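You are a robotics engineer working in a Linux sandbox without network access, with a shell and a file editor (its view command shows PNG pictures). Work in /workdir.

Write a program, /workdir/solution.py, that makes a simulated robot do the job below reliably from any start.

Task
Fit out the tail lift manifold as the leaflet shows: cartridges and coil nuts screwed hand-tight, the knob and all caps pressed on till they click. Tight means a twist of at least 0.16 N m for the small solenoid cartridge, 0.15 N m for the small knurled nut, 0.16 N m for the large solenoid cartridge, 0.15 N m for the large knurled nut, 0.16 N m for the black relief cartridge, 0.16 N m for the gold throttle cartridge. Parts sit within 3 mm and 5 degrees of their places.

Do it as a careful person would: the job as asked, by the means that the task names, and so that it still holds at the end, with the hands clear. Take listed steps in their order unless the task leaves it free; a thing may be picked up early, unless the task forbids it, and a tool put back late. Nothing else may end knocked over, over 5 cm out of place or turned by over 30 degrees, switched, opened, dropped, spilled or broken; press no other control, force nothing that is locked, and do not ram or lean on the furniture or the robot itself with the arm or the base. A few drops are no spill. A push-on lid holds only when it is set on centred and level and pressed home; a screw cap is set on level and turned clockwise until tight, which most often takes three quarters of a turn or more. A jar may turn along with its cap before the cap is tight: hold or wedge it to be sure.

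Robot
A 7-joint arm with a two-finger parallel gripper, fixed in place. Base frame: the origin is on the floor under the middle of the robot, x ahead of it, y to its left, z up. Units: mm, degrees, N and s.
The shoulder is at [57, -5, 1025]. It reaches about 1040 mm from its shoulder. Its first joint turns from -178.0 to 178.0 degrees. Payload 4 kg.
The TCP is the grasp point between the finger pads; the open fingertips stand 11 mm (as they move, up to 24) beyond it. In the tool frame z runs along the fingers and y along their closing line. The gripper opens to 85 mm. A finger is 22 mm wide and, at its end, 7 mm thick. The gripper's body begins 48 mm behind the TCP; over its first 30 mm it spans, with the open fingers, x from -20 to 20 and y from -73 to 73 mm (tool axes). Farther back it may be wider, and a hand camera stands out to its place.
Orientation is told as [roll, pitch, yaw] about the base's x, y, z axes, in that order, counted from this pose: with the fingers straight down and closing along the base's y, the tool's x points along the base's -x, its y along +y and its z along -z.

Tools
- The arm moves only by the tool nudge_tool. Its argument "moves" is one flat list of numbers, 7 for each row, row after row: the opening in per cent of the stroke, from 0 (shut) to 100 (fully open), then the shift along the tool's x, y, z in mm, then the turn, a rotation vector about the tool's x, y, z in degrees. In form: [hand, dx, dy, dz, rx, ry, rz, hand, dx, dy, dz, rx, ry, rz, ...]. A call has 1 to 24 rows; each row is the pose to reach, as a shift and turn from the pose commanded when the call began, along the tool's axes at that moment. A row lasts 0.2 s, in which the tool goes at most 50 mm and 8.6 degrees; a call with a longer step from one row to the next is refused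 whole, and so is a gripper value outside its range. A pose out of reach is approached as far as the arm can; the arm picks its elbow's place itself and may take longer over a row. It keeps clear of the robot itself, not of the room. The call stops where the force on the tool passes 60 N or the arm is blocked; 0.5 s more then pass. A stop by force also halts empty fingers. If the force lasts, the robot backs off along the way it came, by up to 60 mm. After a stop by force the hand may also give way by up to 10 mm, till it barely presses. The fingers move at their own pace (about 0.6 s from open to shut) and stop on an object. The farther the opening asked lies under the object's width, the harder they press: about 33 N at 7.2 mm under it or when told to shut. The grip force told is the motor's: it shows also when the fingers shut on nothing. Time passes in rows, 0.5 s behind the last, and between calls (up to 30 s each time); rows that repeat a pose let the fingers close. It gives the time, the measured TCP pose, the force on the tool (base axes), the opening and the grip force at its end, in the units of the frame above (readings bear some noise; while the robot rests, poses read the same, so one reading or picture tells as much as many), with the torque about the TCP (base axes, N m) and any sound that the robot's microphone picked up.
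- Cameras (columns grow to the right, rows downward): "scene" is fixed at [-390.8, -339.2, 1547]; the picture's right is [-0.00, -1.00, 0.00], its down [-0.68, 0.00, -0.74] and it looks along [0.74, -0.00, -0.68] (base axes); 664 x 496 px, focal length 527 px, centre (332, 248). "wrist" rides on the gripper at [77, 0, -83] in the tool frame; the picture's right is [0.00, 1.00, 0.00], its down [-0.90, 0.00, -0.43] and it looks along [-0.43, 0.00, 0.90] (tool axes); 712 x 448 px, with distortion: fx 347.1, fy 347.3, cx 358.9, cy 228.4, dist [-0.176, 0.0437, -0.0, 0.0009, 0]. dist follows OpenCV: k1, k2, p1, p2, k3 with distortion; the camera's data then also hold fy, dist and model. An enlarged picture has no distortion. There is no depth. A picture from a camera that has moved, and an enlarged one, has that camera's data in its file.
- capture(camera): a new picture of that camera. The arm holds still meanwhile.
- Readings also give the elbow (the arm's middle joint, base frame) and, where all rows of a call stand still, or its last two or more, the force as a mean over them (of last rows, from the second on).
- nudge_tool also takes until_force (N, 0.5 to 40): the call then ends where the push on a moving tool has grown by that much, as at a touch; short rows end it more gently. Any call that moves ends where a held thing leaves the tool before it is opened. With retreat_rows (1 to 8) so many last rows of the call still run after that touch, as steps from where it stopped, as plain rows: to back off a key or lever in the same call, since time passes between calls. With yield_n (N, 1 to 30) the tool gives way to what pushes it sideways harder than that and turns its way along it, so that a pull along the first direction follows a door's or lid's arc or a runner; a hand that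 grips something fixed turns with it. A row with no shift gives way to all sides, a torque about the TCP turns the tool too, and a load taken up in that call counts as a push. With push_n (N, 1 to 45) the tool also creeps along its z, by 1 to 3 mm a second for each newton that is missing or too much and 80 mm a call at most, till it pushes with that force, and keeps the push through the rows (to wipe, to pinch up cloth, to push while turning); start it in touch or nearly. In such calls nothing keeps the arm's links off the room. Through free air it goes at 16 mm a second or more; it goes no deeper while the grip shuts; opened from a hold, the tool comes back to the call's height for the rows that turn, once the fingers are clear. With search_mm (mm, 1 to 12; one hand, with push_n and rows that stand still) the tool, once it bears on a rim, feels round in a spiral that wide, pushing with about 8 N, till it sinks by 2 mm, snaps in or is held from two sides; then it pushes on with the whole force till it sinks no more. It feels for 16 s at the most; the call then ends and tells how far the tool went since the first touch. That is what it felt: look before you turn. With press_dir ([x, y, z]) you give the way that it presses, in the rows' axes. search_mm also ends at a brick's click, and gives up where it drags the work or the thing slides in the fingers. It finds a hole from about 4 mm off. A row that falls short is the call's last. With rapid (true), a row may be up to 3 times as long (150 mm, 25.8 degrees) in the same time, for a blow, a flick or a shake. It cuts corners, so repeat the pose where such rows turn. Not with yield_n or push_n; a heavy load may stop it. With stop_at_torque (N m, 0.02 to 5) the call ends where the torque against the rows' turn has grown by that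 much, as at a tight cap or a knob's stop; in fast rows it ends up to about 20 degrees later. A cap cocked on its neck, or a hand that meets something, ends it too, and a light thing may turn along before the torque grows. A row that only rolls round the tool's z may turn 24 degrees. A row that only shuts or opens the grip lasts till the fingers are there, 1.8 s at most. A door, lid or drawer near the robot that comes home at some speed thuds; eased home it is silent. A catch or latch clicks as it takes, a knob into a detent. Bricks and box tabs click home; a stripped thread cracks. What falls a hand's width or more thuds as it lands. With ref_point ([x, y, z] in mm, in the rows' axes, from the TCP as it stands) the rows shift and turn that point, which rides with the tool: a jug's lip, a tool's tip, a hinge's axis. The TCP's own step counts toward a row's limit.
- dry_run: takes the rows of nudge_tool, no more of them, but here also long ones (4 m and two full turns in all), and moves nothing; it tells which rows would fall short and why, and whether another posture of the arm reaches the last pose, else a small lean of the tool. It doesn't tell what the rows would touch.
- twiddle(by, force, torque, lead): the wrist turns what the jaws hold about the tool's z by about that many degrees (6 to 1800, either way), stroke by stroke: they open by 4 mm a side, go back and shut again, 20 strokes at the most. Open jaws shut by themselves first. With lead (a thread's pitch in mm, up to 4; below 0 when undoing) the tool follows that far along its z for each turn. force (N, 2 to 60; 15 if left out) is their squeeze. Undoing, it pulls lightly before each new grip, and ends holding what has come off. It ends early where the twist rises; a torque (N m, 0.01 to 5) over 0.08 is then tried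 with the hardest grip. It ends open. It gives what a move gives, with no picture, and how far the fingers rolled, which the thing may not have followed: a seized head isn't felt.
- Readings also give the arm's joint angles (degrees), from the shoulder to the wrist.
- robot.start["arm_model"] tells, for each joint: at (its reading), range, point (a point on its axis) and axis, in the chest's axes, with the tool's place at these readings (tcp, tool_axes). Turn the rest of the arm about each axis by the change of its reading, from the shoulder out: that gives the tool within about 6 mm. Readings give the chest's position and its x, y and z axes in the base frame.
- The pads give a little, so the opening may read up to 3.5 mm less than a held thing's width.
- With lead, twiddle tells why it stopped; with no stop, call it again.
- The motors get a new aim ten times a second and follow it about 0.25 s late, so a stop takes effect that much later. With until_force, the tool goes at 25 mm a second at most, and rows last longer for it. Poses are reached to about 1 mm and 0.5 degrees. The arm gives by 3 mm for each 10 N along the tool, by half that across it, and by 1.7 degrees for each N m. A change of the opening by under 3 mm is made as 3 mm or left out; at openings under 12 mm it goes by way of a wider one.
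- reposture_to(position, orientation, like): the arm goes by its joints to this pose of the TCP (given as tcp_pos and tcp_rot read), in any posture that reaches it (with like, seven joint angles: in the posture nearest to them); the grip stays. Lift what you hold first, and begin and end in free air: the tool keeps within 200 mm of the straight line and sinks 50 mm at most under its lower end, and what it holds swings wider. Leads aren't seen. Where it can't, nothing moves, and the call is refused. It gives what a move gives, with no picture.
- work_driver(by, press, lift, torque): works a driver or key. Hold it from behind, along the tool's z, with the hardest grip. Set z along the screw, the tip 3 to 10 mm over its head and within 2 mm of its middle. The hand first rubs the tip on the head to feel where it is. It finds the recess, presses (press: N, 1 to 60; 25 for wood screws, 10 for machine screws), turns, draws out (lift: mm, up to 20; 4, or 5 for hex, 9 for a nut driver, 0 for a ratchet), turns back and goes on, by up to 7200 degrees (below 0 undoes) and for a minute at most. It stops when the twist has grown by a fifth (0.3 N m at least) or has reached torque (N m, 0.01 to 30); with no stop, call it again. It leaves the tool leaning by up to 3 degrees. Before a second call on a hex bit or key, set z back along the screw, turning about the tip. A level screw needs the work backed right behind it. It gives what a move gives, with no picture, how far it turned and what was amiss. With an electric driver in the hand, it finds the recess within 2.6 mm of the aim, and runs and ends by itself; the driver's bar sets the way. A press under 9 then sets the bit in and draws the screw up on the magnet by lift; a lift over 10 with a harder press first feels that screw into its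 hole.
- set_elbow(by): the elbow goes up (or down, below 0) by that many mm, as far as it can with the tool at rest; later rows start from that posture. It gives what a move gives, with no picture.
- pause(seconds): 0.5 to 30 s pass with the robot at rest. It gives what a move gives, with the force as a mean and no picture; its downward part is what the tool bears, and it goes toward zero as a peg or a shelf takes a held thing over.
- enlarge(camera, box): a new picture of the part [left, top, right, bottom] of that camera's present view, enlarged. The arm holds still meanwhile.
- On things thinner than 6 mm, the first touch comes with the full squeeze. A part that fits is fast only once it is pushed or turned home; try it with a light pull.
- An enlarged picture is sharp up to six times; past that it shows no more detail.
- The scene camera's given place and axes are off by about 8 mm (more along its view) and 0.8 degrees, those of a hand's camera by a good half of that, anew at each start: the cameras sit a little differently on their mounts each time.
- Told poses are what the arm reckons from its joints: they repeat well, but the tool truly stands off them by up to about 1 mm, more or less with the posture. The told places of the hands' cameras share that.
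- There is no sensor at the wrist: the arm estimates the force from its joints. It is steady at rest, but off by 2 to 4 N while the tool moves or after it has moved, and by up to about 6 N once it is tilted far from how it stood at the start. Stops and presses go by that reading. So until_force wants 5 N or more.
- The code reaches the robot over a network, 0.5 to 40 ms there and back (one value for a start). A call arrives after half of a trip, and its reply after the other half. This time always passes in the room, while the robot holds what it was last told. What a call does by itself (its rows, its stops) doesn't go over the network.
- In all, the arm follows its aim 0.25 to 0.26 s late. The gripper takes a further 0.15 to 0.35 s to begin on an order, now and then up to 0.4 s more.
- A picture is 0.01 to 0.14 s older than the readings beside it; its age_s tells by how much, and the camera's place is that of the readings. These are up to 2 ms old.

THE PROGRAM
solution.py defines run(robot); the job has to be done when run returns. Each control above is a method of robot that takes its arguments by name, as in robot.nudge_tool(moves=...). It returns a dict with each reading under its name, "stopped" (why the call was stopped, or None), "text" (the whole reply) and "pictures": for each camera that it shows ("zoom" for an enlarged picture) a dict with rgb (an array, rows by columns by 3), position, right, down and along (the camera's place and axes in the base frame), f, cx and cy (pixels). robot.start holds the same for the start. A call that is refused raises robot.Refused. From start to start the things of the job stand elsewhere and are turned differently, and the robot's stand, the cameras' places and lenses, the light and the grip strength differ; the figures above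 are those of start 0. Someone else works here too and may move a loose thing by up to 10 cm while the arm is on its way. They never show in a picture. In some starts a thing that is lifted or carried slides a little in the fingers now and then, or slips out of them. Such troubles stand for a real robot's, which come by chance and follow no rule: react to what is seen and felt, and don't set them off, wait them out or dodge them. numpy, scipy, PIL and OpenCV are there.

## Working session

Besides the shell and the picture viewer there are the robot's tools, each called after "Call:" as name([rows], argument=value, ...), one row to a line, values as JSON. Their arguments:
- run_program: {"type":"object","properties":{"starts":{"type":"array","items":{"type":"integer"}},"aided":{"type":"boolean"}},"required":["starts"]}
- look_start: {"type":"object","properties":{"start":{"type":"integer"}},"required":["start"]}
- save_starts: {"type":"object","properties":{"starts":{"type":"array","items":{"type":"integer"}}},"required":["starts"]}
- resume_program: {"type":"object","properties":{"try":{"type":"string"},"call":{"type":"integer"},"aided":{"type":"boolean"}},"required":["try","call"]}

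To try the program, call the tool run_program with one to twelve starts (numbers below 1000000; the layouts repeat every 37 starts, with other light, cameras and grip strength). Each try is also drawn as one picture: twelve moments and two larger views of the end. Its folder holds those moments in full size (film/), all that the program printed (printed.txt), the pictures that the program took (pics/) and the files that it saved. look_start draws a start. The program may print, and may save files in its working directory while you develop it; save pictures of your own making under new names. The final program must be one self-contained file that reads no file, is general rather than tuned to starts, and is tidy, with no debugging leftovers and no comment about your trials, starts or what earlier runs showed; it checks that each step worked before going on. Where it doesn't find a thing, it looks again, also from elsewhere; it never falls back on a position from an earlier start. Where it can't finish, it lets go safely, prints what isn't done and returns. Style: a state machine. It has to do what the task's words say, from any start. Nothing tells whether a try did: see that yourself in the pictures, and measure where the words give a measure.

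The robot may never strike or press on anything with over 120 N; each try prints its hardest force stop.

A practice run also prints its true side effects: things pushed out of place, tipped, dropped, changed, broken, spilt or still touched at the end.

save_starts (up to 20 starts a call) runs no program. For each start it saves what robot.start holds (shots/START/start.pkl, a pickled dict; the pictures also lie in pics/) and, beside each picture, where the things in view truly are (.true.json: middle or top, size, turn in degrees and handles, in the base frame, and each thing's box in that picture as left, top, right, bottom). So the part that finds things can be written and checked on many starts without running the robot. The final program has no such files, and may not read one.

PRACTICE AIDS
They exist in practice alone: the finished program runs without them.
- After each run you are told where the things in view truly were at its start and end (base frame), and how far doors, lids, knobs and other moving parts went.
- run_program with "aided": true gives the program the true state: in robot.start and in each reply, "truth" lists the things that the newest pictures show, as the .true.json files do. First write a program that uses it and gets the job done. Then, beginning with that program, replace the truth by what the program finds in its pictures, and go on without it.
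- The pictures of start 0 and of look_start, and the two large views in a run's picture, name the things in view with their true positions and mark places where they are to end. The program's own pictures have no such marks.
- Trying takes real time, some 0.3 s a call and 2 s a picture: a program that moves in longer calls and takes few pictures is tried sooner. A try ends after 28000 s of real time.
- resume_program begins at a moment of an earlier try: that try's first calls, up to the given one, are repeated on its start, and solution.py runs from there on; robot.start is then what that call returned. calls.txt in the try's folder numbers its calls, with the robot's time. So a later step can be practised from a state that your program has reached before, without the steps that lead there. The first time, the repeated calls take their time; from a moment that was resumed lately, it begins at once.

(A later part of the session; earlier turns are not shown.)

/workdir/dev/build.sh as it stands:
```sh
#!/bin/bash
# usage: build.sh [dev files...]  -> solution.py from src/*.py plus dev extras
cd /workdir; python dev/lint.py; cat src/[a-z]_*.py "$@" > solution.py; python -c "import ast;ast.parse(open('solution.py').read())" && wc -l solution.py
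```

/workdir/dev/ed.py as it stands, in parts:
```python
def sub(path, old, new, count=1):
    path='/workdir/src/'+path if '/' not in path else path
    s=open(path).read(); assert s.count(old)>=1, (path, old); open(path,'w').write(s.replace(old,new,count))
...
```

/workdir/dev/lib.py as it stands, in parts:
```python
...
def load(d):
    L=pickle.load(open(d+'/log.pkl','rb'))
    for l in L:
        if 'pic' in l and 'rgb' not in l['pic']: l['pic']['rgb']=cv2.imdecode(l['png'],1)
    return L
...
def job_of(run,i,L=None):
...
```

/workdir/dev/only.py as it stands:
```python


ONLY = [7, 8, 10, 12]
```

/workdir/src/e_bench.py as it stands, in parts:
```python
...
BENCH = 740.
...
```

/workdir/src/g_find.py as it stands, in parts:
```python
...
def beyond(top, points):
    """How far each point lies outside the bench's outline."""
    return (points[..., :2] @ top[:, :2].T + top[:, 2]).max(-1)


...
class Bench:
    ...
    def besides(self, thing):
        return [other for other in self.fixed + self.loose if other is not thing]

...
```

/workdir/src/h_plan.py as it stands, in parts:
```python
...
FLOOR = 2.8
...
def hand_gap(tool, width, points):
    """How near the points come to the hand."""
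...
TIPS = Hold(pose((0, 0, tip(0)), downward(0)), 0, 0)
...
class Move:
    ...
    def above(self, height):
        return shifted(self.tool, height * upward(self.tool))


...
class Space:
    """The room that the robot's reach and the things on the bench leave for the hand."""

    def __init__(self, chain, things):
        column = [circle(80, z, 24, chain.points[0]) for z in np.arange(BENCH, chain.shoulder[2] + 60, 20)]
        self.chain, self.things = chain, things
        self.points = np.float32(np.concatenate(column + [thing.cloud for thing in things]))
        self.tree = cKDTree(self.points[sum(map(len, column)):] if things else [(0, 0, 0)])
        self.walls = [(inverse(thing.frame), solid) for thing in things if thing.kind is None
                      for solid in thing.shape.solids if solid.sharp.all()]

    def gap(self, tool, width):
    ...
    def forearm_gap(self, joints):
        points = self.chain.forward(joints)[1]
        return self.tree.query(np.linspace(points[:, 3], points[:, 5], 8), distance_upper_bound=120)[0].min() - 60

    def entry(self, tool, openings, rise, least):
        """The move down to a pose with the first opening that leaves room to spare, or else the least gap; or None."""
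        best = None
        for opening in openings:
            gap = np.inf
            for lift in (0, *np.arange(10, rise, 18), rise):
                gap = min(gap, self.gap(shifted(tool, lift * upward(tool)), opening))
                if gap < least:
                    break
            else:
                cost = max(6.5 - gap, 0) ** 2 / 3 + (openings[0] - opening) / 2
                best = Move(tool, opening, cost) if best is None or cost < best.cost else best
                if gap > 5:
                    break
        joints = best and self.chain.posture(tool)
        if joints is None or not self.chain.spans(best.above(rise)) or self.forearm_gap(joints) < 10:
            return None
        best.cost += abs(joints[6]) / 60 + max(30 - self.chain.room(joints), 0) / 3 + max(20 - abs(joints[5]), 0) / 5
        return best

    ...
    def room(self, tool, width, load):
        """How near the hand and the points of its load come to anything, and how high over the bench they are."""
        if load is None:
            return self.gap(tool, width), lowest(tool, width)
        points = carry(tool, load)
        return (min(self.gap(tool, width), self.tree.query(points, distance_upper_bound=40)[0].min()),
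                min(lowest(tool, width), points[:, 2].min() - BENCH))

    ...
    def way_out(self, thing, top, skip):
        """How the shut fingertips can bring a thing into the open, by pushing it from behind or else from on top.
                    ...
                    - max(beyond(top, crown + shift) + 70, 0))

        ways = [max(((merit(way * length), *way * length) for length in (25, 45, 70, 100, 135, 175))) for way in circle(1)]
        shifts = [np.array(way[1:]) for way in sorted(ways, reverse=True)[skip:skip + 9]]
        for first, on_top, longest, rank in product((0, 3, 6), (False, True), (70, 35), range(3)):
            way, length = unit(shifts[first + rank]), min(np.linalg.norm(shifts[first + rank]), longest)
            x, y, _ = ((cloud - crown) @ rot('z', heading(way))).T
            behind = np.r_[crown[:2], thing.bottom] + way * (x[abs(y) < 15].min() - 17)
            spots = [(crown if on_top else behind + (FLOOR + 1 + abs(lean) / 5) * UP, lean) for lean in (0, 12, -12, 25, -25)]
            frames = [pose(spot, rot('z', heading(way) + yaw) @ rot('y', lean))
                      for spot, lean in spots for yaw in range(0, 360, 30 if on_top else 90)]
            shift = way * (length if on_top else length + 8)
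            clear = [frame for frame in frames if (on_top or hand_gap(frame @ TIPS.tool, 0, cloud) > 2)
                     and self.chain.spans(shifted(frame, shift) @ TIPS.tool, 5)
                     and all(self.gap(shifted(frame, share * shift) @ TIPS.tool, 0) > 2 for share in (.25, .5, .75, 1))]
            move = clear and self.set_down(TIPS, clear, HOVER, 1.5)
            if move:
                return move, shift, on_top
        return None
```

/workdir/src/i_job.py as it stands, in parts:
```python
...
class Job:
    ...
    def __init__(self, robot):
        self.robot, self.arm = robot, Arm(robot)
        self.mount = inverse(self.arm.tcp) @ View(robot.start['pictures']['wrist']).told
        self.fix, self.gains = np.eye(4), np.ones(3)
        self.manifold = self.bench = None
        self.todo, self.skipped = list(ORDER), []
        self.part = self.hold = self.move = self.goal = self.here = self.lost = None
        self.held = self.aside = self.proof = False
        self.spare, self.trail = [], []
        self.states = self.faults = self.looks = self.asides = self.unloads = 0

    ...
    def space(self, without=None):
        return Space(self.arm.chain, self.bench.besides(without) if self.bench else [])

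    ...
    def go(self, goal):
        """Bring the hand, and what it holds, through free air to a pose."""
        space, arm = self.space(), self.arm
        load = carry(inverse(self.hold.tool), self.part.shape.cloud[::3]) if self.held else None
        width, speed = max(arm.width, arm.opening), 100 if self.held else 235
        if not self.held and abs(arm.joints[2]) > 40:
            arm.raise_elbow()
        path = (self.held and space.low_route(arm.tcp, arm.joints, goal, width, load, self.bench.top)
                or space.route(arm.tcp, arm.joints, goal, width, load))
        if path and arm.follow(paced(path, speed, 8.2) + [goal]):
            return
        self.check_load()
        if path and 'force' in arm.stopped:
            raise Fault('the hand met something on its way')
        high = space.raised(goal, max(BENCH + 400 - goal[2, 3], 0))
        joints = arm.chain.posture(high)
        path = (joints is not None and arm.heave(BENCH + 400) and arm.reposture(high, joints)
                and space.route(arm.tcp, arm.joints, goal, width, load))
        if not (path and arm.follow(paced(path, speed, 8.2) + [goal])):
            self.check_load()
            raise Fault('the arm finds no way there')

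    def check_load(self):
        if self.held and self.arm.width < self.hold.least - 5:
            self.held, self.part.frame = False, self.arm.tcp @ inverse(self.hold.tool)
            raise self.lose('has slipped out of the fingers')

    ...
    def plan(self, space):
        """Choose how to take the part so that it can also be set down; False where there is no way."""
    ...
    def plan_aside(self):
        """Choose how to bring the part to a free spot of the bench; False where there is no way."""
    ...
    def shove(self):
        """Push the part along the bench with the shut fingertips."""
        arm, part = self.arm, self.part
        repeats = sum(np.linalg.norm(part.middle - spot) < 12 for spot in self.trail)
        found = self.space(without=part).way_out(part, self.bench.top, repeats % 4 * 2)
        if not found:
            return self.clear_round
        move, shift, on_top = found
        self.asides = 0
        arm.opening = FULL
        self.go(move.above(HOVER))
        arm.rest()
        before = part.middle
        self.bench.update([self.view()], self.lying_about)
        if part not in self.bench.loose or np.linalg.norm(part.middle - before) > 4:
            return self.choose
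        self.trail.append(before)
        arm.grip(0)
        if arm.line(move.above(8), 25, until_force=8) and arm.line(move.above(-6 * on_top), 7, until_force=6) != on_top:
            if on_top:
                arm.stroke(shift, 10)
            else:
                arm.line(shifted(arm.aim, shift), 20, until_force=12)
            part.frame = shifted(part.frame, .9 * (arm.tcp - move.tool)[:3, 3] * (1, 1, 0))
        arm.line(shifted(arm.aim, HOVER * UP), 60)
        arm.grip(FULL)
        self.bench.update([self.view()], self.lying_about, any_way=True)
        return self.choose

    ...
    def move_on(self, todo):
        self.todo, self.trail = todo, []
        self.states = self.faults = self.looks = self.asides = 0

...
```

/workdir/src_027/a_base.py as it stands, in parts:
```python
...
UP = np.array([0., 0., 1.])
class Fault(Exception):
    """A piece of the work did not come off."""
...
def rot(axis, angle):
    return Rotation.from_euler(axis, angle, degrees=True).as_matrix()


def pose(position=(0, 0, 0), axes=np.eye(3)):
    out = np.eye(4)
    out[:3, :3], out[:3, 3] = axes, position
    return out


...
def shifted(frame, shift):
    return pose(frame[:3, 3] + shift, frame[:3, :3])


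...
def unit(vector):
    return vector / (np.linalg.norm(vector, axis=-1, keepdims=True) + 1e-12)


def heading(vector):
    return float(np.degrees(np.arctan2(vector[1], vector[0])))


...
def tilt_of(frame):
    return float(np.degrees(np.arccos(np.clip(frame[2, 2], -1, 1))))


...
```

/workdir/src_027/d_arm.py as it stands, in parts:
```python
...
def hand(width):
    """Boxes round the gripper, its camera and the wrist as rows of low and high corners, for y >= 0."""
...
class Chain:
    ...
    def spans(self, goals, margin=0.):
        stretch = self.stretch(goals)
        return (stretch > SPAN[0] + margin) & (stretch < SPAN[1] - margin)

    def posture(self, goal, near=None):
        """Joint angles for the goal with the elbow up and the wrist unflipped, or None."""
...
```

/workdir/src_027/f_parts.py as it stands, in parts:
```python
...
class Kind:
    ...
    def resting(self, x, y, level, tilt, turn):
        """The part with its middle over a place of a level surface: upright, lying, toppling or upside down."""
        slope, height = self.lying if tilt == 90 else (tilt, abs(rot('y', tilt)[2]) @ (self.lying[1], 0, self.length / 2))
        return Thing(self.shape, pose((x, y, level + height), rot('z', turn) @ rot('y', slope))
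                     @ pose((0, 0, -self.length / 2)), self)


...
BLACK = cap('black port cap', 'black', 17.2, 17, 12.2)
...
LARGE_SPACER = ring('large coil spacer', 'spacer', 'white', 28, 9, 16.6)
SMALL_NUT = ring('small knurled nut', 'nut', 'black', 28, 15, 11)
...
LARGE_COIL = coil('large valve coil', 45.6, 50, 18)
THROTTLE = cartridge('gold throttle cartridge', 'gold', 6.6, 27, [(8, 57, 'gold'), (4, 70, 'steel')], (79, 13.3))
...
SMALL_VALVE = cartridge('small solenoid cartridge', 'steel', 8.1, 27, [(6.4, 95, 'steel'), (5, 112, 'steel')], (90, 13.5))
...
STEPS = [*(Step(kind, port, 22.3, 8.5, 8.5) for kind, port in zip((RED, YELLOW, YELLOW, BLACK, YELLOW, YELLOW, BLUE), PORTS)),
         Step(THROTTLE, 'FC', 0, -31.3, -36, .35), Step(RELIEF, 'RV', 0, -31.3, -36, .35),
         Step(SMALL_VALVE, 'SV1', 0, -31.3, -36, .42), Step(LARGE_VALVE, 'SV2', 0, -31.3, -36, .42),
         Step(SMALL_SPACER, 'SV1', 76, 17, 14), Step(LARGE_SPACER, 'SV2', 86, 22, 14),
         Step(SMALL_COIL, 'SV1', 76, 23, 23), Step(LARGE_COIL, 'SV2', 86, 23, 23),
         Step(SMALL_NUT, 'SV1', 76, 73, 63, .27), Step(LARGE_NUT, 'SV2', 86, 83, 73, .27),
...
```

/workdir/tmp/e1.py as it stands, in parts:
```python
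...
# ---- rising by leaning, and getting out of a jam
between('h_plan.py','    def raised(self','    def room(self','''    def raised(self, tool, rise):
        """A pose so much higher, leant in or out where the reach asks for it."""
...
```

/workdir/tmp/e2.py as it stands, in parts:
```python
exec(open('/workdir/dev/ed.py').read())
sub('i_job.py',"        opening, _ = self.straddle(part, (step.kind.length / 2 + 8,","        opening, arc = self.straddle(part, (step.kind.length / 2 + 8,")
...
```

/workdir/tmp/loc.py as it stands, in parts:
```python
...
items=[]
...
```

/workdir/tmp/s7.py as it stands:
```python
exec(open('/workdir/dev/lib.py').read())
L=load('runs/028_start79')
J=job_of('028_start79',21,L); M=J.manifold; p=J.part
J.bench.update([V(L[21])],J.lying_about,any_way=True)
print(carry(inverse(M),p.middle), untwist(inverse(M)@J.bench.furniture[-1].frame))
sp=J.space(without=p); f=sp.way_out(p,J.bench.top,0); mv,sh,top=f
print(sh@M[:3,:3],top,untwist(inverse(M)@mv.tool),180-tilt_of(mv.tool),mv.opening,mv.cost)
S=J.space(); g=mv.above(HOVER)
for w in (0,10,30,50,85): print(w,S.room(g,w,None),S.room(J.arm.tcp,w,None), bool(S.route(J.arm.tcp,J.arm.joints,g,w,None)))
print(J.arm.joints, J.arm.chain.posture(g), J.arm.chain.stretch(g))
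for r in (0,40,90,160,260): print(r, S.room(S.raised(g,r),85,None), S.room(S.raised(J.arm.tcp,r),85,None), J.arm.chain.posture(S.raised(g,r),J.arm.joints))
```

```bash
cd /workdir && export OMP_NUM_THREADS=1 OPENBLAS_NUM_THREADS=1; grep -c 'finds no way' runs/02[3-8]*/out.txt runs/027*/printed.txt | grep -v ':0'; cat dev/ed.py; python - <<'E'
exec(open('/workdir/dev/ed.py').read())
sub('h_plan','''    def __init__(self, chain, things):
        column''','''    def __init__(self, chain, things, shunned):
        column''')
sub('h_plan','''        self.chain, self.things = chain, things
''','''        self.chain, self.things, self.shunned = chain, things, shunned
''')
sub('h_plan','''    """The room that the robot's reach and the things on the bench leave for the hand."""''','''    """The room that the robot's reach and the things on the bench leave for the hand.

    It shuns the poses to which the arm has found no way."""''')
sub('h_plan','''        best = None
        for opening in openings:''','''        if any(np.linalg.norm((tool - other)[:3, :3]) < .4 and np.linalg.norm((tool - other)[:2, 3]) < 40
               for other in self.shunned):
            return None
        best = None
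        for opening in openings:''')
sub('h_plan','''        if joints is None or not self.chain.spans(best.above(rise)) or self.forearm_gap(joints) < 10:
            return None
''','''        if (joints is None or not self.chain.spans(best.above(rise)) or self.forearm_gap(joints) < 10
                or self.chain.room(joints) < 20 and self.chain.posture(best.above(rise)) is None):
            return None
''')
sub('h_plan','''            spots = [(crown if on_top else behind + (FLOOR + 1 + abs(lean) / 5) * UP, lean) for lean in (0, 12, -12, 25, -25)]
            frames = [pose(spot, rot('z', heading(way) + yaw) @ rot('y', lean))
                      for spot, lean in spots for yaw in range(0, 360, 30 if on_top else 90)]
''','''            spot = crown if on_top else behind + (FLOOR + 1) * UP
            frames = [pose(spot + 11 * np.sin(np.radians(abs(lean))) * UP, rot('z', heading(way) + yaw) @ rot('y', lean))
                      for lean in (0, 12, -12, 25, -25, 38, -38, 50, -50) for yaw in range(0, 360, 30 if on_top else 90)]
''')
sub('h_plan','''            clear = [frame for frame in frames if (on_top or hand_gap(frame @ TIPS.tool, 0, cloud) > 2)
                     and self.chain.spans(shifted(frame, shift) @ TIPS.tool, 5)
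''','''            clear = [frame for frame in frames if self.chain.spans(shifted(frame, shift) @ TIPS.tool, 5)
                     and (on_top or hand_gap(frame @ TIPS.tool, 0, cloud) > 2)
''')
sub('i_job','''self.bench.besides(without) if self.bench else [])''','''self.bench.besides(without) if self.bench else [], self.shunned)''')
sub('i_job','''        self.spare, self.trail = [], []''','''        self.spare, self.trail, self.shunned = [], [], []''')
sub('i_job','''        self.todo, self.trail = todo, []''','''        self.todo, self.trail, self.shunned = todo, [], []''')
sub('i_job','''            self.check_load()
            raise Fault('the arm finds no way there')''','''            self.check_load()
            self.shunned.append(goal)
            raise Fault('the arm finds no way there')''')
sub('i_job','move.above(-6 * on_top)','move.above(-8 * on_top)')
E
grep -n 'Space(' src/*.py
```

```text
runs/023_start23/out.txt:1
runs/023_start27/out.txt:9
runs/028_start79/out.txt:10
def sub(path, old, new, count=1):
    path='/workdir/src/'+path if '/' not in path else path
    s=open(path).read(); assert s.count(old)>=1, (path, old); open(path,'w').write(s.replace(old,new,count))
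def between(path, first, nxt, new):
    path='/workdir/src/'+path if '/' not in path else path
    s=open(path).read(); a=s.index(first); b=s.index(nxt,a+1) if nxt else len(s); open(path,'w').write(s[:a]+new+s[b:])
src/i_job.py:59:        return Space(self.arm.chain, self.bench.besides(without) if self.bench else [])Traceback (most recent call last):
  File "<stdin>", line 2, in <module>
  File "<string>", line 3, in sub
FileNotFoundError: [Errno 2] No such file or directory: '/workdir/src/h_plan'
```

```bash
cd /workdir && export OMP_NUM_THREADS=1 OPENBLAS_NUM_THREADS=1; python - <<'E'
exec(open('/workdir/dev/ed.py').read())
H,I='h_plan.py','i_job.py'
sub(H,'''    def __init__(self, chain, things):
        column''','''    def __init__(self, chain, things, shunned):
        column''')
sub(H,'''        self.chain, self.things = chain, things
''','''        self.chain, self.things, self.shunned = chain, things, shunned
''')
sub(H,'''    """The room that the robot's reach and the things on the bench leave for the hand."""''','''    """The room that the robot's reach and the things on the bench leave for the hand.

    It shuns the poses to which the arm has found no way."""''')
sub(H,'''        best = None
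        for opening in openings:''','''        if any(np.linalg.norm((tool - other)[:3, :3]) < .4 and np.linalg.norm((tool - other)[:2, 3]) < 40
               for other in self.shunned):
            return None
        best = None
        for opening in openings:''')
sub(H,'''        if joints is None or not self.chain.spans(best.above(rise)) or self.forearm_gap(joints) < 10:
            return None
''','''        if (joints is None or not self.chain.spans(best.above(rise)) or self.forearm_gap(joints) < 10
                or self.chain.room(joints) < 20 and self.chain.posture(best.above(rise)) is None):
            return None
''')
sub(H,'''            spots = [(crown if on_top else behind + (FLOOR + 1 + abs(lean) / 5) * UP, lean) for lean in (0, 12, -12, 25, -25)]
            frames = [pose(spot, rot('z', heading(way) + yaw) @ rot('y', lean))
                      for spot, lean in spots for yaw in range(0, 360, 30 if on_top else 90)]
''','''            spot = crown if on_top else behind + (FLOOR + 1) * UP
            frames = [pose(spot + 11 * np.sin(np.radians(abs(lean))) * UP, rot('z', heading(way) + yaw) @ rot('y', lean))
                      for lean in (0, 12, -12, 25, -25, 38, -38, 50, -50) for yaw in range(0, 360, 30 if on_top else 90)]
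''')
sub(H,'''            clear = [frame for frame in frames if (on_top or hand_gap(frame @ TIPS.tool, 0, cloud) > 2)
                     and self.chain.spans(shifted(frame, shift) @ TIPS.tool, 5)
''','''            clear = [frame for frame in frames if self.chain.spans(shifted(frame, shift) @ TIPS.tool, 5)
                     and (on_top or hand_gap(frame @ TIPS.tool, 0, cloud) > 2)
''')
sub(I,'''self.bench.besides(without) if self.bench else [])''','''self.bench.besides(without) if self.bench else [], self.shunned)''')
sub(I,'''        self.spare, self.trail = [], []''','''        self.spare, self.trail, self.shunned = [], [], []''')
sub(I,'''        self.todo, self.trail = todo, []''','''        self.todo, self.trail, self.shunned = todo, [], []''')
sub(I,'''            self.check_load()
            raise Fault('the arm finds no way there')''','''            self.check_load()
            self.shunned.append(goal)
            raise Fault('the arm finds no way there')''')
sub(I,'move.above(-6 * on_top)','move.above(-8 * on_top)')
E
python tmp/s7.py
cat > tmp/s8.py <<'E'
exec(open('/workdir/dev/lib.py').read())
L=load('runs/028_start19')
for kind,tilt in ((LARGE_SPACER,0),(SMALL_NUT,0),(BLACK,0),(LARGE_COIL,0),(THROTTLE,79),(SMALL_VALVE,90)):
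  for r in (800,850,895,930,960):
    J=job_of('028_start19',48,L); M=J.manifold; sh=J.arm.chain.shoulder
    J.bench.loose=[t for t in J.bench.loose if t.kind is not LARGE_SPACER and np.linalg.norm((t.middle-sh)[:2])<640]
    w=sh+r*unit(np.array([754,483,0.])); p=kind.resting(w[0],w[1],BENCH,tilt,20); J.bench.loose.append(p); J.part=p
    st=[s for s in STEPS if s.kind is kind][0]; J.todo=[st]; J.bench.fitted={s:t for s,t in J.bench.fitted.items() if s.kind is not kind and not (kind is BLACK)}
    t=time.process_time(); J.aside=False
    if J.plan(J.space()): out=('direct',round(J.move.cost),round(180-tilt_of(J.move.tool)))
    elif J.plan_aside(): out=('aside',round(J.move.cost),round(180-tilt_of(J.move.tool)))
    else:
        f=J.space(without=p).way_out(p,J.bench.top,0); out=f and ('shove',f[1].round(),f[2],round(180-tilt_of(f[0].tool)))
    print(kind.name,r,round(float(beyond(J.bench.top,p.middle))),out,f'{time.process_time()-t:.1f}s',flush=True)
E
python tmp/s8.py
```

```text
[ 34.3  115.34 -55.04] [ 12.07 162.73 -68.    -0.     0.     1.16]
[-21.64  12.51   0.  ] True [ 26.63 117.02 -14.83 155.92  89.95   0.  ] 0.0 10 2.903528116038828
0 (np.float64(20.0), np.float64(95.09048762688633)) (np.float64(20.0), np.float64(85.58449081195715)) True
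10 (np.float64(20.0), np.float64(94.78340386360355)) (np.float64(20.0), np.float64(85.26868135556606)) True
30 (np.float64(20.0), np.float64(95.48776475586146)) (np.float64(20.0), np.float64(85.95558684514413)) True
50 (np.float64(20.0), np.float64(98.025465981867)) (np.float64(20.0), np.float64(88.47582708380139)) True
85 (np.float64(20.0), np.float64(107.94883706934058)) (np.float64(20.0), np.float64(98.36862474310544)) True
[-57.3  67.2  -5.4  28.4   5.1  84.4   9.7] [-56.37  66.19   0.6   28.56  -0.54  85.24 -18.32] 708.736225597017
0 (np.float64(20.0), np.float64(107.94883706934058)) (np.float64(20.0), np.float64(98.36862474310544)) [-56.37  66.19   0.6   28.56  -0.54  85.24 -18.32]
40 (np.float64(20.0), np.float64(147.0732057082971)) (np.float64(20.0), np.float64(137.70744240655324)) [-56.38  62.63   0.58  29.16  -0.52  86.29 -18.32]
90 (np.float64(20.0), np.float64(195.75874142394605)) (np.float64(20.0), np.float64(186.7213649384861)) [-56.39  58.28   0.54  29.64  -0.5   87.23 -18.33]
160 (np.float64(20.0), np.float64(263.5916778014546)) (np.float64(20.0), np.float64(255.1126595534721)) [-56.41  52.49   0.48  29.67  -0.47  87.97 -18.33]
260 (np.float64(20.0), np.float64(359.91026593776155)) (np.float64(20.0), np.float64(352.6916894365768)) [-56.47  44.4    0.35  29.75  -0.41  86.7  -18.35]
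large coil spacer 800 -236 ('shove', array([-39., -68.,   0.]), False, 38) 1.6s
large coil spacer 850 -194 ('shove', array([-39., -68.,   0.]), False, 38) 1.0s
large coil spacer 895 -156 ('shove', array([-55., -55.,   0.]), False, 50) 0.7s
large coil spacer 930 -127 ('shove', array([-68., -39.,   0.]), False, 50) 0.8s
large coil spacer 960 -102 ('shove', array([-61., -35.,   0.]), True, 50) 0.7s
small knurled nut 800 -236 ('direct', 21, 23) 0.4s
small knurled nut 850 -194 ('direct', 27, 30) 0.2s
small knurled nut 895 -156 ('direct', 34, 38) 0.2s
small knurled nut 930 -127 ('direct', 41, 45) 0.4s
small knurled nut 960 -102 ('direct', 50, 53) 0.5s
black port cap 800 -236 ('direct', 19, 23) 0.9s
black port cap 850 -194 ('direct', 23, 30) 0.4s
black port cap 895 -156 ('direct', 29, 38) 0.7s
black port cap 930 -127 ('direct', 41, 45) 0.7s
black port cap 960 -102 ('direct', 49, 53) 0.6s
large valve coil 800 -238 ('direct', 18, 22) 1.5s
large valve coil 850 -196 ('direct', 24, 30) 0.3s
large valve coil 895 -158 ('direct', 31, 38) 0.2s
large valve coil 930 -129 ('direct', 38, 45) 0.2s
large valve coil 960 -104 ('direct', 47, 53) 0.3s
gold throttle cartridge 800 -236 ('aside', 17, 26) 1.4s
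gold throttle cartridge 850 -194 ('aside', 26, 41) 0.4s
gold throttle cartridge 895 -156 ('aside', 28, 41) 0.4s
gold throttle cartridge 930 -127 ('aside', 41, 56) 0.4s
gold throttle cartridge 960 -102 ('aside', 45, 56) 0.2s
small solenoid cartridge 800 -236 ('aside', 18, 15) 2.5s
small solenoid cartridge 850 -194 ('aside', 20, 30) 0.2s
small solenoid cartridge 895 -156 ('aside', 33, 30) 0.3s
small solenoid cartridge 930 -127 ('aside', 38, 45) 0.3s
small solenoid cartridge 960 -102 ('aside', 42, 45) 0.2s
```

```bash
cd /workdir && grep -h -H -E '^SHOVE' runs/02[3-8]*/out.txt | sed 's/ t=.*//; s/runs.//; s/.out.txt:SHOVE//' | uniq -c; printf '\n\nONLY = [7, 10, 12]\n' > dev/only.py; dev/build.sh dev/trace.py dev/only.py; awk 'length>126' src/*.py
```

```text
      5 023_start13 black port cap at M
      1 023_start13 gold throttle cartridge at FC
      5 023_start13 large knurled nut at SV2
      1 023_start23 large coil spacer at SV2
      2 023_start24 yellow port cap at A1
      9 023_start25 yellow port cap at B2
     14 023_start28 red port cap at P
      6 023_start28 large coil spacer at SV2
     16 023_start29 yellow port cap at B2
     10 024_start19 large coil spacer at SV2
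      1 024_start6 black port cap at M
      3 025_start19 large coil spacer at SV2
      1 025_start30 black relief cartridge at RV
      2 025_start31 large coil spacer at SV2
      4 026_start19 large coil spacer at SV2
      1 026_start30 black relief cartridge at RV
     11 028_start19 large coil spacer at SV2
      1 028_start30 black relief cartridge at RV
      3 028_start31 large coil spacer at SV2
      3 028_start375 gold throttle cartridge at FC
      2 028_start4 gold throttle cartridge at FC
      1 028_start4 large coil spacer at SV2
      1 028_start42 gold throttle cartridge at FC
      1 028_start5 gold throttle cartridge at FC
     11 028_start79 gold throttle cartridge at FC
      1 028_start9 large coil spacer at SV2
unused []
unknown attrs set()
2555 solution.py
```

Call:
run_program(starts=[19,56,79,116,153,31,23,28], aided=true)

```text
start 19: the program ran to its end; ended at 569 s after 241 calls; force stops 0; side effects: none; picture: runs/029_start19/film.png
truly, at the start (base frame, mm): small coil spacer middle [458.0, 143.0, 744.0], turned 179.0 degrees; small valve coil middle [523.0, 400.0, 760.0], turned -86.0 degrees; large coil spacer middle [771.0, 441.0, 744.0], turned -21.0 degrees; large valve coil middle [472.0, 234.0, 765.0], turned 47.0 degrees; small solenoid cartridge middle [536.0, 339.0, 753.0], turned 42.0 degrees; small knurled nut middle [495.0, 494.0, 747.0], turned -100.0 degrees; large solenoid cartridge middle [375.0, 432.0, 758.0], turned 23.0 degrees; large knurled nut middle [422.0, 342.0, 747.0], turned 84.0 degrees; black relief cartridge middle [543.0, 574.0, 757.0], turned -37.0 degrees; gold throttle cartridge middle [442.0, 582.0, 753.0], turned -52.0 degrees; orange tamper cap middle [506.0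, -339.0, 752.0], turned 60.0 degrees; green throttle knob middle [438.0, 27.0, 749.0], turned 174.0 degrees; red port cap middle [512.0, -28.0, 748.0], turned 164.0 degrees; yellow port cap middle [619.0, -125.0, 748.0], turned -38.0 degrees; yellow port cap middle [669.0, -128.0, 748.0], turned -49.0 degrees; black port cap middle [491.0, -216.0, 748.0], turned -174.0 degrees
truly, at the end (base frame, mm): small coil spacer middle [458.0, 143.0, 744.0], turned 179.0 degrees; small valve coil middle [523.0, 400.0, 760.0], turned -86.0 degrees; large coil spacer middle [636.0, 116.0, 827.0], turned -52.0 degrees; large valve coil middle [472.0, 234.0, 765.0], turned 47.0 degrees; small solenoid cartridge middle [536.0, 339.0, 753.0], turned 42.0 degrees; small knurled nut middle [495.0, 494.0, 747.0], turned -100.0 degrees; large solenoid cartridge middle [636.0, 115.0, 833.0], turned -165.0 degrees; large knurled nut middle [422.0, 342.0, 747.0], turned 84.0 degrees; black relief cartridge middle [543.0, 574.0, 757.0], turned -37.0 degrees; gold throttle cartridge middle [636.0, -25.0, 807.0], turned 136.0 degrees; orange tamper cap middle [506.0, -339.0, 752.0], turned 60.0 degrees; green throttle knob middle [438.0, 27.0, 749.0], turned 174.0 degrees; red port cap middle [512.0, -28.0, 748.0], turned 164.0 degrees; yellow port cap middle [619.0, -125.0, 748.0], turned -38.0 degrees; yellow port cap middle [669.0, -128.0, 748.0], turned -49.0 degrees; black port cap middle [491.0, -216.0, 748.0], turned -174.0 degrees
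left 0 [] bad 15 ['P:red port cap:[ -64.9 -227.   -77. ] 0 -0', 'A1:yellow port cap:[  42.1 -284.   -77. ] 0 0', 'B1:yellow port cap:[  42.2 -244.   -77. ] 0 0'] faults 0 t=569 real=499

start 56: the program ran to its end; ended at 571 s after 242 calls; force stops 0; side effects: none; picture: runs/029_start56/film.png
truly, at the start (base frame, mm): small coil spacer middle [458.0, 142.0, 744.0], turned 179.0 degrees; small valve coil middle [523.0, 400.0, 760.0], turned -86.0 degrees; large coil spacer middle [771.0, 441.0, 744.0], turned -21.0 degrees; large valve coil middle [472.0, 234.0, 765.0], turned 47.0 degrees; small solenoid cartridge middle [536.0, 339.0, 753.0], turned 42.0 degrees; small knurled nut middle [496.0, 493.0, 747.0], turned -100.0 degrees; large solenoid cartridge middle [375.0, 432.0, 758.0], turned 23.0 degrees; large knurled nut middle [423.0, 342.0, 747.0], turned 84.0 degrees; black relief cartridge middle [543.0, 574.0, 757.0], turned -37.0 degrees; gold throttle cartridge middle [442.0, 581.0, 753.0], turned -52.0 degrees; orange tamper cap middle [505.0, -339.0, 752.0], turned 60.0 degrees; green throttle knob middle [439.0, 26.0, 749.0], turned 174.0 degrees; red port cap middle [512.0, -28.0, 748.0], turned 164.0 degrees; yellow port cap middle [619.0, -125.0, 748.0], turned -38.0 degrees; yellow port cap middle [669.0, -128.0, 748.0], turned -49.0 degrees; black port cap middle [490.0, -216.0, 748.0], turned -175.0 degrees
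truly, at the end (base frame, mm): small coil spacer middle [458.0, 142.0, 744.0], turned 179.0 degrees; small valve coil middle [523.0, 400.0, 760.0], turned -86.0 degrees; large coil spacer middle [636.0, 115.0, 827.0], turned -62.0 degrees; large valve coil middle [472.0, 234.0, 765.0], turned 47.0 degrees; small solenoid cartridge middle [536.0, 339.0, 753.0], turned 42.0 degrees; small knurled nut middle [496.0, 493.0, 747.0], turned -100.0 degrees; large solenoid cartridge middle [636.0, 115.0, 833.0], turned -165.0 degrees; large knurled nut middle [423.0, 342.0, 747.0], turned 84.0 degrees; black relief cartridge middle [543.0, 574.0, 757.0], turned -37.0 degrees; gold throttle cartridge middle [636.0, -25.0, 807.0], turned 135.0 degrees; orange tamper cap middle [505.0, -339.0, 752.0], turned 60.0 degrees; green throttle knob middle [439.0, 26.0, 749.0], turned 174.0 degrees; red port cap middle [512.0, -28.0, 748.0], turned 164.0 degrees; yellow port cap middle [619.0, -125.0, 748.0], turned -38.0 degrees; yellow port cap middle [669.0, -128.0, 748.0], turned -49.0 degrees; black port cap middle [490.0, -216.0, 748.0], turned -175.0 degrees
left 0 [] bad 15 ['P:red port cap:[ -63.7 -228.5  -77. ] 0 -0', 'A1:yellow port cap:[  43.3 -285.5  -77. ] 0 0', 'B1:yellow port cap:[  43.3 -245.5  -77. ] 0 0'] faults 0 t=571 real=483

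start 79: the program ran to its end; ended at 647 s after 287 calls; force stops 0; side effects: none; picture: runs/029_start79/film.png
truly, at the start (base frame, mm): small coil spacer middle [293.0, -395.0, 744.0], turned 170.0 degrees; small valve coil middle [616.0, -112.0, 760.0], turned -75.0 degrees; large coil spacer middle [318.0, -343.0, 744.0], turned -51.0 degrees; large valve coil middle [554.0, -449.0, 765.0], turned -159.0 degrees; small solenoid cartridge middle [722.0, -438.0, 753.0], turned -145.0 degrees; small knurled nut middle [718.0, -147.0, 747.0], turned -179.0 degrees; large solenoid cartridge middle [483.0, -303.0, 758.0], turned -69.0 degrees; large knurled nut middle [184.0, -413.0, 747.0], turned 72.0 degrees; black relief cartridge middle [518.0, -161.0, 757.0], turned 23.0 degrees; orange tamper cap middle [92.0, -729.0, 752.0], turned 108.0 degrees; green throttle knob middle [164.0, -597.0, 749.0], turned -164.0 degrees; red port cap middle [194.0, -649.0, 748.0], turned -2.0 degrees; yellow port cap middle [264.0, -680.0, 748.0], turned 174.0 degrees; yellow port cap middle [163.0, -724.0, 748.0], turned -90.0 degrees; black port cap middle [190.0, -806.0, 748.0], turned 68.0 degrees; yellow port cap middle [98.0, -556.0, 748.0], turned 98.0 degrees
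truly, at the end (base frame, mm): small coil spacer middle [293.0, -395.0, 744.0], turned 170.0 degrees; small valve coil middle [616.0, -112.0, 760.0], turned -75.0 degrees; large coil spacer middle [425.0, -475.0, 827.0], turned -32.0 degrees; large valve coil middle [554.0, -449.0, 765.0], turned -159.0 degrees; small solenoid cartridge middle [722.0, -438.0, 753.0], turned -145.0 degrees; large solenoid cartridge middle [425.0, -474.0, 833.0], turned -44.0 degrees; large knurled nut middle [184.0, -413.0, 747.0], turned 72.0 degrees; black relief cartridge middle [518.0, -161.0, 757.0], turned 23.0 degrees; gold throttle cartridge middle [326.0, -573.0, 807.0], turned 30.0 degrees; orange tamper cap middle [92.0, -729.0, 752.0], turned 108.0 degrees; green throttle knob middle [164.0, -597.0, 749.0], turned -164.0 degrees; red port cap middle [194.0, -649.0, 748.0], turned -2.0 degrees; yellow port cap middle [264.0, -680.0, 748.0], turned 174.0 degrees; yellow port cap middle [163.0, -724.0, 748.0], turned -90.0 degrees; black port cap middle [190.0, -806.0, 748.0], turned 68.0 degrees; yellow port cap middle [98.0, -556.0, 748.0], turned 98.0 degrees
left 0 [] bad 15 ['P:red port cap:[-249.2 -277.9  -77. ] 0 0', 'A1:yellow port cap:[-150.9 -280.6  -77. ] 0 -0', 'B1:yellow port cap:[-122.7 -252.3  -77. ] 0 -0'] faults 0 t=647 real=550

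start 116: the program ran to its end; ended at 592 s after 263 calls; force stops 0; side effects: none; picture: runs/029_start116/film.png
truly, at the start (base frame, mm): small coil spacer middle [293.0, -395.0, 744.0], turned 170.0 degrees; small valve coil middle [616.0, -112.0, 760.0], turned -75.0 degrees; large coil spacer middle [318.0, -343.0, 744.0], turned -51.0 degrees; large valve coil middle [553.0, -449.0, 765.0], turned -159.0 degrees; small solenoid cartridge middle [722.0, -438.0, 753.0], turned -145.0 degrees; small knurled nut middle [718.0, -147.0, 747.0], turned -179.0 degrees; large solenoid cartridge middle [483.0, -303.0, 758.0], turned -69.0 degrees; large knurled nut middle [184.0, -413.0, 747.0], turned 72.0 degrees; black relief cartridge middle [518.0, -161.0, 757.0], turned 23.0 degrees; orange tamper cap middle [92.0, -729.0, 752.0], turned 108.0 degrees; green throttle knob middle [164.0, -597.0, 749.0], turned -164.0 degrees; red port cap middle [194.0, -649.0, 748.0], turned -2.0 degrees; yellow port cap middle [264.0, -680.0, 748.0], turned 174.0 degrees; yellow port cap middle [163.0, -724.0, 748.0], turned -90.0 degrees; black port cap middle [190.0, -806.0, 748.0], turned 68.0 degrees; yellow port cap middle [98.0, -556.0, 748.0], turned 98.0 degrees
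truly, at the end (base frame, mm): small coil spacer middle [293.0, -395.0, 744.0], turned 170.0 degrees; small valve coil middle [616.0, -112.0, 760.0], turned -75.0 degrees; large coil spacer middle [425.0, -475.0, 827.0], turned -45.0 degrees; large valve coil middle [553.0, -449.0, 765.0], turned -159.0 degrees; small solenoid cartridge middle [722.0, -438.0, 753.0], turned -145.0 degrees; small knurled nut middle [718.0, -147.0, 747.0], turned -179.0 degrees; large solenoid cartridge middle [425.0, -475.0, 833.0], turned 0.0 degrees; large knurled nut middle [184.0, -413.0, 747.0], turned 72.0 degrees; black relief cartridge middle [518.0, -161.0, 757.0], turned 23.0 degrees; gold throttle cartridge middle [326.0, -574.0, 807.0], turned 30.0 degrees; orange tamper cap middle [92.0, -729.0, 752.0], turned 108.0 degrees; green throttle knob middle [164.0, -597.0, 749.0], turned -164.0 degrees; red port cap middle [194.0, -649.0, 748.0], turned -2.0 degrees; yellow port cap middle [264.0, -680.0, 748.0], turned 174.0 degrees; yellow port cap middle [163.0, -724.0, 748.0], turned -90.0 degrees; black port cap middle [190.0, -806.0, 748.0], turned 68.0 degrees
left 0 [] bad 15 ['P:red port cap:[-247.4 -278.4  -77. ] 0 0', 'A1:yellow port cap:[-149.1 -281.1  -77. ] 0 -0', 'B1:yellow port cap:[-120.9 -252.8  -77. ] 0 -0'] faults 0 t=592 real=501

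start 153: the program ran to its end; ended at 600 s after 265 calls; force stops 0; side effects: none; picture: runs/029_start153/film.png
truly, at the start (base frame, mm): small coil spacer middle [293.0, -395.0, 744.0], turned 170.0 degrees; small valve coil middle [616.0, -112.0, 760.0], turned -75.0 degrees; large coil spacer middle [318.0, -343.0, 744.0], turned -51.0 degrees; large valve coil middle [553.0, -449.0, 765.0], turned -159.0 degrees; small solenoid cartridge middle [722.0, -438.0, 753.0], turned -145.0 degrees; small knurled nut middle [718.0, -147.0, 747.0], turned -179.0 degrees; large solenoid cartridge middle [483.0, -303.0, 758.0], turned -69.0 degrees; large knurled nut middle [184.0, -413.0, 747.0], turned 72.0 degrees; black relief cartridge middle [518.0, -161.0, 757.0], turned 23.0 degrees; gold throttle cartridge middle [400.0, -574.0, 753.0], turned 123.0 degrees; orange tamper cap middle [92.0, -729.0, 752.0], turned 108.0 degrees; green throttle knob middle [164.0, -597.0, 749.0], turned -164.0 degrees; red port cap middle [194.0, -649.0, 748.0], turned -2.0 degrees; yellow port cap middle [264.0, -680.0, 748.0], turned 174.0 degrees; yellow port cap middle [163.0, -724.0, 748.0], turned -90.0 degrees; black port cap middle [190.0, -806.0, 748.0], turned 68.0 degrees
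truly, at the end (base frame, mm): small coil spacer middle [293.0, -395.0, 744.0], turned 170.0 degrees; small valve coil middle [616.0, -112.0, 760.0], turned -75.0 degrees; large coil spacer middle [425.0, -474.0, 827.0], turned -47.0 degrees; large valve coil middle [553.0, -449.0, 765.0], turned -159.0 degrees; small solenoid cartridge middle [722.0, -438.0, 753.0], turned -145.0 degrees; small knurled nut middle [718.0, -147.0, 747.0], turned -179.0 degrees; large solenoid cartridge middle [425.0, -475.0, 833.0], turned -46.0 degrees; large knurled nut middle [184.0, -413.0, 747.0], turned 72.0 degrees; black relief cartridge middle [518.0, -161.0, 757.0], turned 23.0 degrees; gold throttle cartridge middle [326.0, -574.0, 807.0], turned 28.0 degrees; orange tamper cap middle [92.0, -729.0, 752.0], turned 108.0 degrees; green throttle knob middle [164.0, -597.0, 749.0], turned -164.0 degrees; red port cap middle [194.0, -649.0, 748.0], turned -2.0 degrees; yellow port cap middle [264.0, -680.0, 748.0], turned 174.0 degrees; yellow port cap middle [163.0, -724.0, 748.0], turned -90.0 degrees; black port cap middle [190.0, -806.0, 748.0], turned 68.0 degrees
left 0 [] bad 15 ['P:red port cap:[-248.9 -278.6  -77. ] 0 0', 'A1:yellow port cap:[-150.6 -281.3  -77. ] 0 -0', 'B1:yellow port cap:[-122.4 -253.   -77. ] 0 -0'] faults 0 t=600 real=518

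start 31: the program ran to its end; ended at 582 s after 251 calls; force stops 0; side effects: none; picture: runs/029_start31/film.png
truly, at the start (base frame, mm): small coil spacer middle [479.0, 223.0, 744.0], turned 175.0 degrees; small valve coil middle [370.0, 437.0, 760.0], turned -163.0 degrees; large coil spacer middle [501.0, 647.0, 744.0], turned 143.0 degrees; large valve coil middle [492.0, 495.0, 765.0], turned -20.0 degrees; small solenoid cartridge middle [460.0, 391.0, 753.0], turned 142.0 degrees; small knurled nut middle [583.0, 733.0, 747.0], turned 26.0 degrees; large solenoid cartridge middle [405.0, 610.0, 758.0], turned -27.0 degrees; large knurled nut middle [454.0, 144.0, 747.0], turned 141.0 degrees; black relief cartridge middle [663.0, 477.0, 757.0], turned -34.0 degrees; gold throttle cartridge middle [342.0, 578.0, 753.0], turned 8.0 degrees; orange tamper cap middle [317.0, 48.0, 752.0], turned 37.0 degrees; green throttle knob middle [378.0, -181.0, 749.0], turned 179.0 degrees; red port cap middle [402.0, 261.0, 748.0], turned -134.0 degrees; yellow port cap middle [590.0, -107.0, 748.0], turned -36.0 degrees; yellow port cap middle [459.0, 64.0, 748.0], turned -162.0 degrees; black port cap middle [338.0, 162.0, 748.0], turned 14.0 degrees
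truly, at the end (base frame, mm): small coil spacer middle [479.0, 223.0, 744.0], turned 175.0 degrees; small valve coil middle [370.0, 437.0, 760.0], turned -163.0 degrees; large coil spacer middle [586.0, 265.0, 827.0], turned 143.0 degrees; large valve coil middle [492.0, 495.0, 765.0], turned -20.0 degrees; small solenoid cartridge middle [460.0, 391.0, 753.0], turned 142.0 degrees; small knurled nut middle [583.0, 733.0, 747.0], turned 26.0 degrees; large solenoid cartridge middle [586.0, 265.0, 833.0], turned 15.0 degrees; large knurled nut middle [454.0, 144.0, 747.0], turned 141.0 degrees; black relief cartridge middle [663.0, 477.0, 757.0], turned -34.0 degrees; gold throttle cartridge middle [586.0, 125.0, 807.0], turned 180.0 degrees; orange tamper cap middle [317.0, 48.0, 752.0], turned 37.0 degrees; green throttle knob middle [378.0, -181.0, 749.0], turned 179.0 degrees; red port cap middle [402.0, 261.0, 748.0], turned -134.0 degrees; yellow port cap middle [590.0, -107.0, 748.0], turned -36.0 degrees; yellow port cap middle [459.0, 64.0, 748.0], turned -162.0 degrees; black port cap middle [338.0, 162.0, 748.0], turned 14.0 degrees
left 0 [] bad 15 ['P:red port cap:[-123.2  -89.4  -77. ] 0 -0', 'A1:yellow port cap:[ -66.2 -246.4  -77. ] 0 -0', 'B1:yellow port cap:[ -66.2 -206.4  -77. ] 0 -0'] faults 0 t=582 real=497

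start 23: the program ran to its end; ended at 562 s after 245 calls; force stops 0; side effects: none; picture: runs/029_start23/film.png
truly, at the start (base frame, mm): small coil spacer middle [368.0, -230.0, 744.0], turned -108.0 degrees; small valve coil middle [681.0, -188.0, 760.0], turned -176.0 degrees; large coil spacer middle [334.0, -331.0, 744.0], turned 173.0 degrees; large valve coil middle [636.0, 97.0, 765.0], turned 39.0 degrees; small solenoid cartridge middle [682.0, 23.0, 753.0], turned -49.0 degrees; small knurled nut middle [539.0, -123.0, 747.0], turned -128.0 degrees; large solenoid cartridge middle [834.0, -90.0, 758.0], turned -163.0 degrees; large knurled nut middle [424.0, -182.0, 747.0], turned 166.0 degrees; black relief cartridge middle [470.0, -84.0, 757.0], turned -92.0 degrees; gold throttle cartridge middle [537.0, -9.0, 753.0], turned 48.0 degrees; orange tamper cap middle [30.0, -548.0, 752.0], turned -12.0 degrees; green throttle knob middle [124.0, -657.0, 749.0], turned -56.0 degrees; red port cap middle [245.0, -335.0, 748.0], turned 142.0 degrees; yellow port cap middle [242.0, -268.0, 748.0], turned 151.0 degrees; yellow port cap middle [84.0, -486.0, 748.0], turned -103.0 degrees; black port cap middle [363.0, -290.0, 748.0], turned -135.0 degrees
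truly, at the end (base frame, mm): small coil spacer middle [368.0, -230.0, 744.0], turned -108.0 degrees; small valve coil middle [681.0, -188.0, 760.0], turned -176.0 degrees; large coil spacer middle [496.0, -333.0, 827.0], turned 6.0 degrees; large solenoid cartridge middle [496.0, -333.0, 833.0], turned -149.0 degrees; large knurled nut middle [424.0, -182.0, 747.0], turned 166.0 degrees; gold throttle cartridge middle [397.0, -432.0, 807.0], turned 135.0 degrees; orange tamper cap middle [30.0, -548.0, 752.0], turned -12.0 degrees; green throttle knob middle [124.0, -657.0, 749.0], turned -56.0 degrees; red port cap middle [245.0, -335.0, 748.0], turned 142.0 degrees; yellow port cap middle [242.0, -268.0, 748.0], turned 151.0 degrees; yellow port cap middle [84.0, -486.0, 748.0], turned -103.0 degrees; black port cap middle [363.0, -290.0, 748.0], turned -135.0 degrees; yellow port cap middle [222.0, -417.0, 748.0], turned 148.0 degrees; yellow port cap middle [302.0, -529.0, 748.0], turned -107.0 degrees; blue port cap middle [205.0, -535.0, 748.0], turned 168.0 degrees; manifold leaflet middle [626.0, -544.0, 873.0], turned -143.0 degrees
left 0 [] bad 15 ['P:red port cap:[-268.5 -103.6  -77. ] 0 -0', 'A1:yellow port cap:[-243.2   -8.3  -77. ] 0 -0', 'B1:yellow port cap:[-214.9   20.   -77. ] 0 -0'] faults 1 t=562 real=504

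start 28: the program ran to its end; ended at 502 s after 210 calls; force stops 0; side effects: none; picture: runs/029_start28/film.png
truly, at the start (base frame, mm): small coil spacer middle [383.0, -246.0, 744.0], turned 117.0 degrees; small valve coil middle [660.0, -108.0, 760.0], turned -10.0 degrees; large coil spacer middle [266.0, -287.0, 744.0], turned -159.0 degrees; large valve coil middle [897.0, -126.0, 765.0], turned 132.0 degrees; small solenoid cartridge middle [807.0, -250.0, 753.0], turned -89.0 degrees; small knurled nut middle [424.0, -152.0, 747.0], turned 154.0 degrees; large solenoid cartridge middle [579.0, -215.0, 758.0], turned 119.0 degrees; large knurled nut middle [315.0, -579.0, 747.0], turned -8.0 degrees; black relief cartridge middle [680.0, 35.0, 757.0], turned -163.0 degrees; gold throttle cartridge middle [552.0, -74.0, 753.0], turned 0.0 degrees; orange tamper cap middle [91.0, -609.0, 752.0], turned 61.0 degrees; green throttle knob middle [339.0, -657.0, 749.0], turned 98.0 degrees; red port cap middle [449.0, -250.0, 748.0], turned -178.0 degrees; yellow port cap middle [123.0, -454.0, 748.0], turned -81.0 degrees; yellow port cap middle [26.0, -538.0, 748.0], turned -58.0 degrees; black port cap middle [237.0, -606.0, 748.0], turned -160.0 degrees
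truly, at the end (base frame, mm): small coil spacer middle [383.0, -246.0, 744.0], turned 117.0 degrees; small valve coil middle [660.0, -108.0, 760.0], turned -10.0 degrees; large coil spacer middle [495.0, -404.0, 827.0], turned -149.0 degrees; large valve coil middle [897.0, -126.0, 765.0], turned 132.0 degrees; small solenoid cartridge middle [807.0, -250.0, 753.0], turned -89.0 degrees; small knurled nut middle [424.0, -152.0, 747.0], turned 154.0 degrees; large solenoid cartridge middle [496.0, -404.0, 833.0], turned 0.0 degrees; large knurled nut middle [315.0, -579.0, 747.0], turned -8.0 degrees; gold throttle cartridge middle [397.0, -503.0, 807.0], turned 60.0 degrees; orange tamper cap middle [91.0, -609.0, 752.0], turned 61.0 degrees; green throttle knob middle [339.0, -657.0, 749.0], turned 98.0 degrees; red port cap middle [449.0, -250.0, 748.0], turned -178.0 degrees; yellow port cap middle [123.0, -454.0, 748.0], turned -81.0 degrees; yellow port cap middle [26.0, -538.0, 748.0], turned -58.0 degrees; black port cap middle [237.0, -606.0, 748.0], turned -160.0 degrees; yellow port cap middle [302.0, -388.0, 748.0], turned -17.0 degrees
left 0 [] bad 15 ['P:red port cap:[-63.5  50.9 -77. ] 0 -0', 'A1:yellow port cap:[-361.2 -124.8  -77. ] 0 0', 'B1:yellow port cap:[-332.9  -96.5  -77. ] 0 0'] faults 0 t=502 real=442
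```

```bash
cd /workdir && rm -rf src_029 && cp -r src src_029 && dev/build.sh dev/trace.py
```

```text
unused []
unknown attrs set()
2552 solution.py
```

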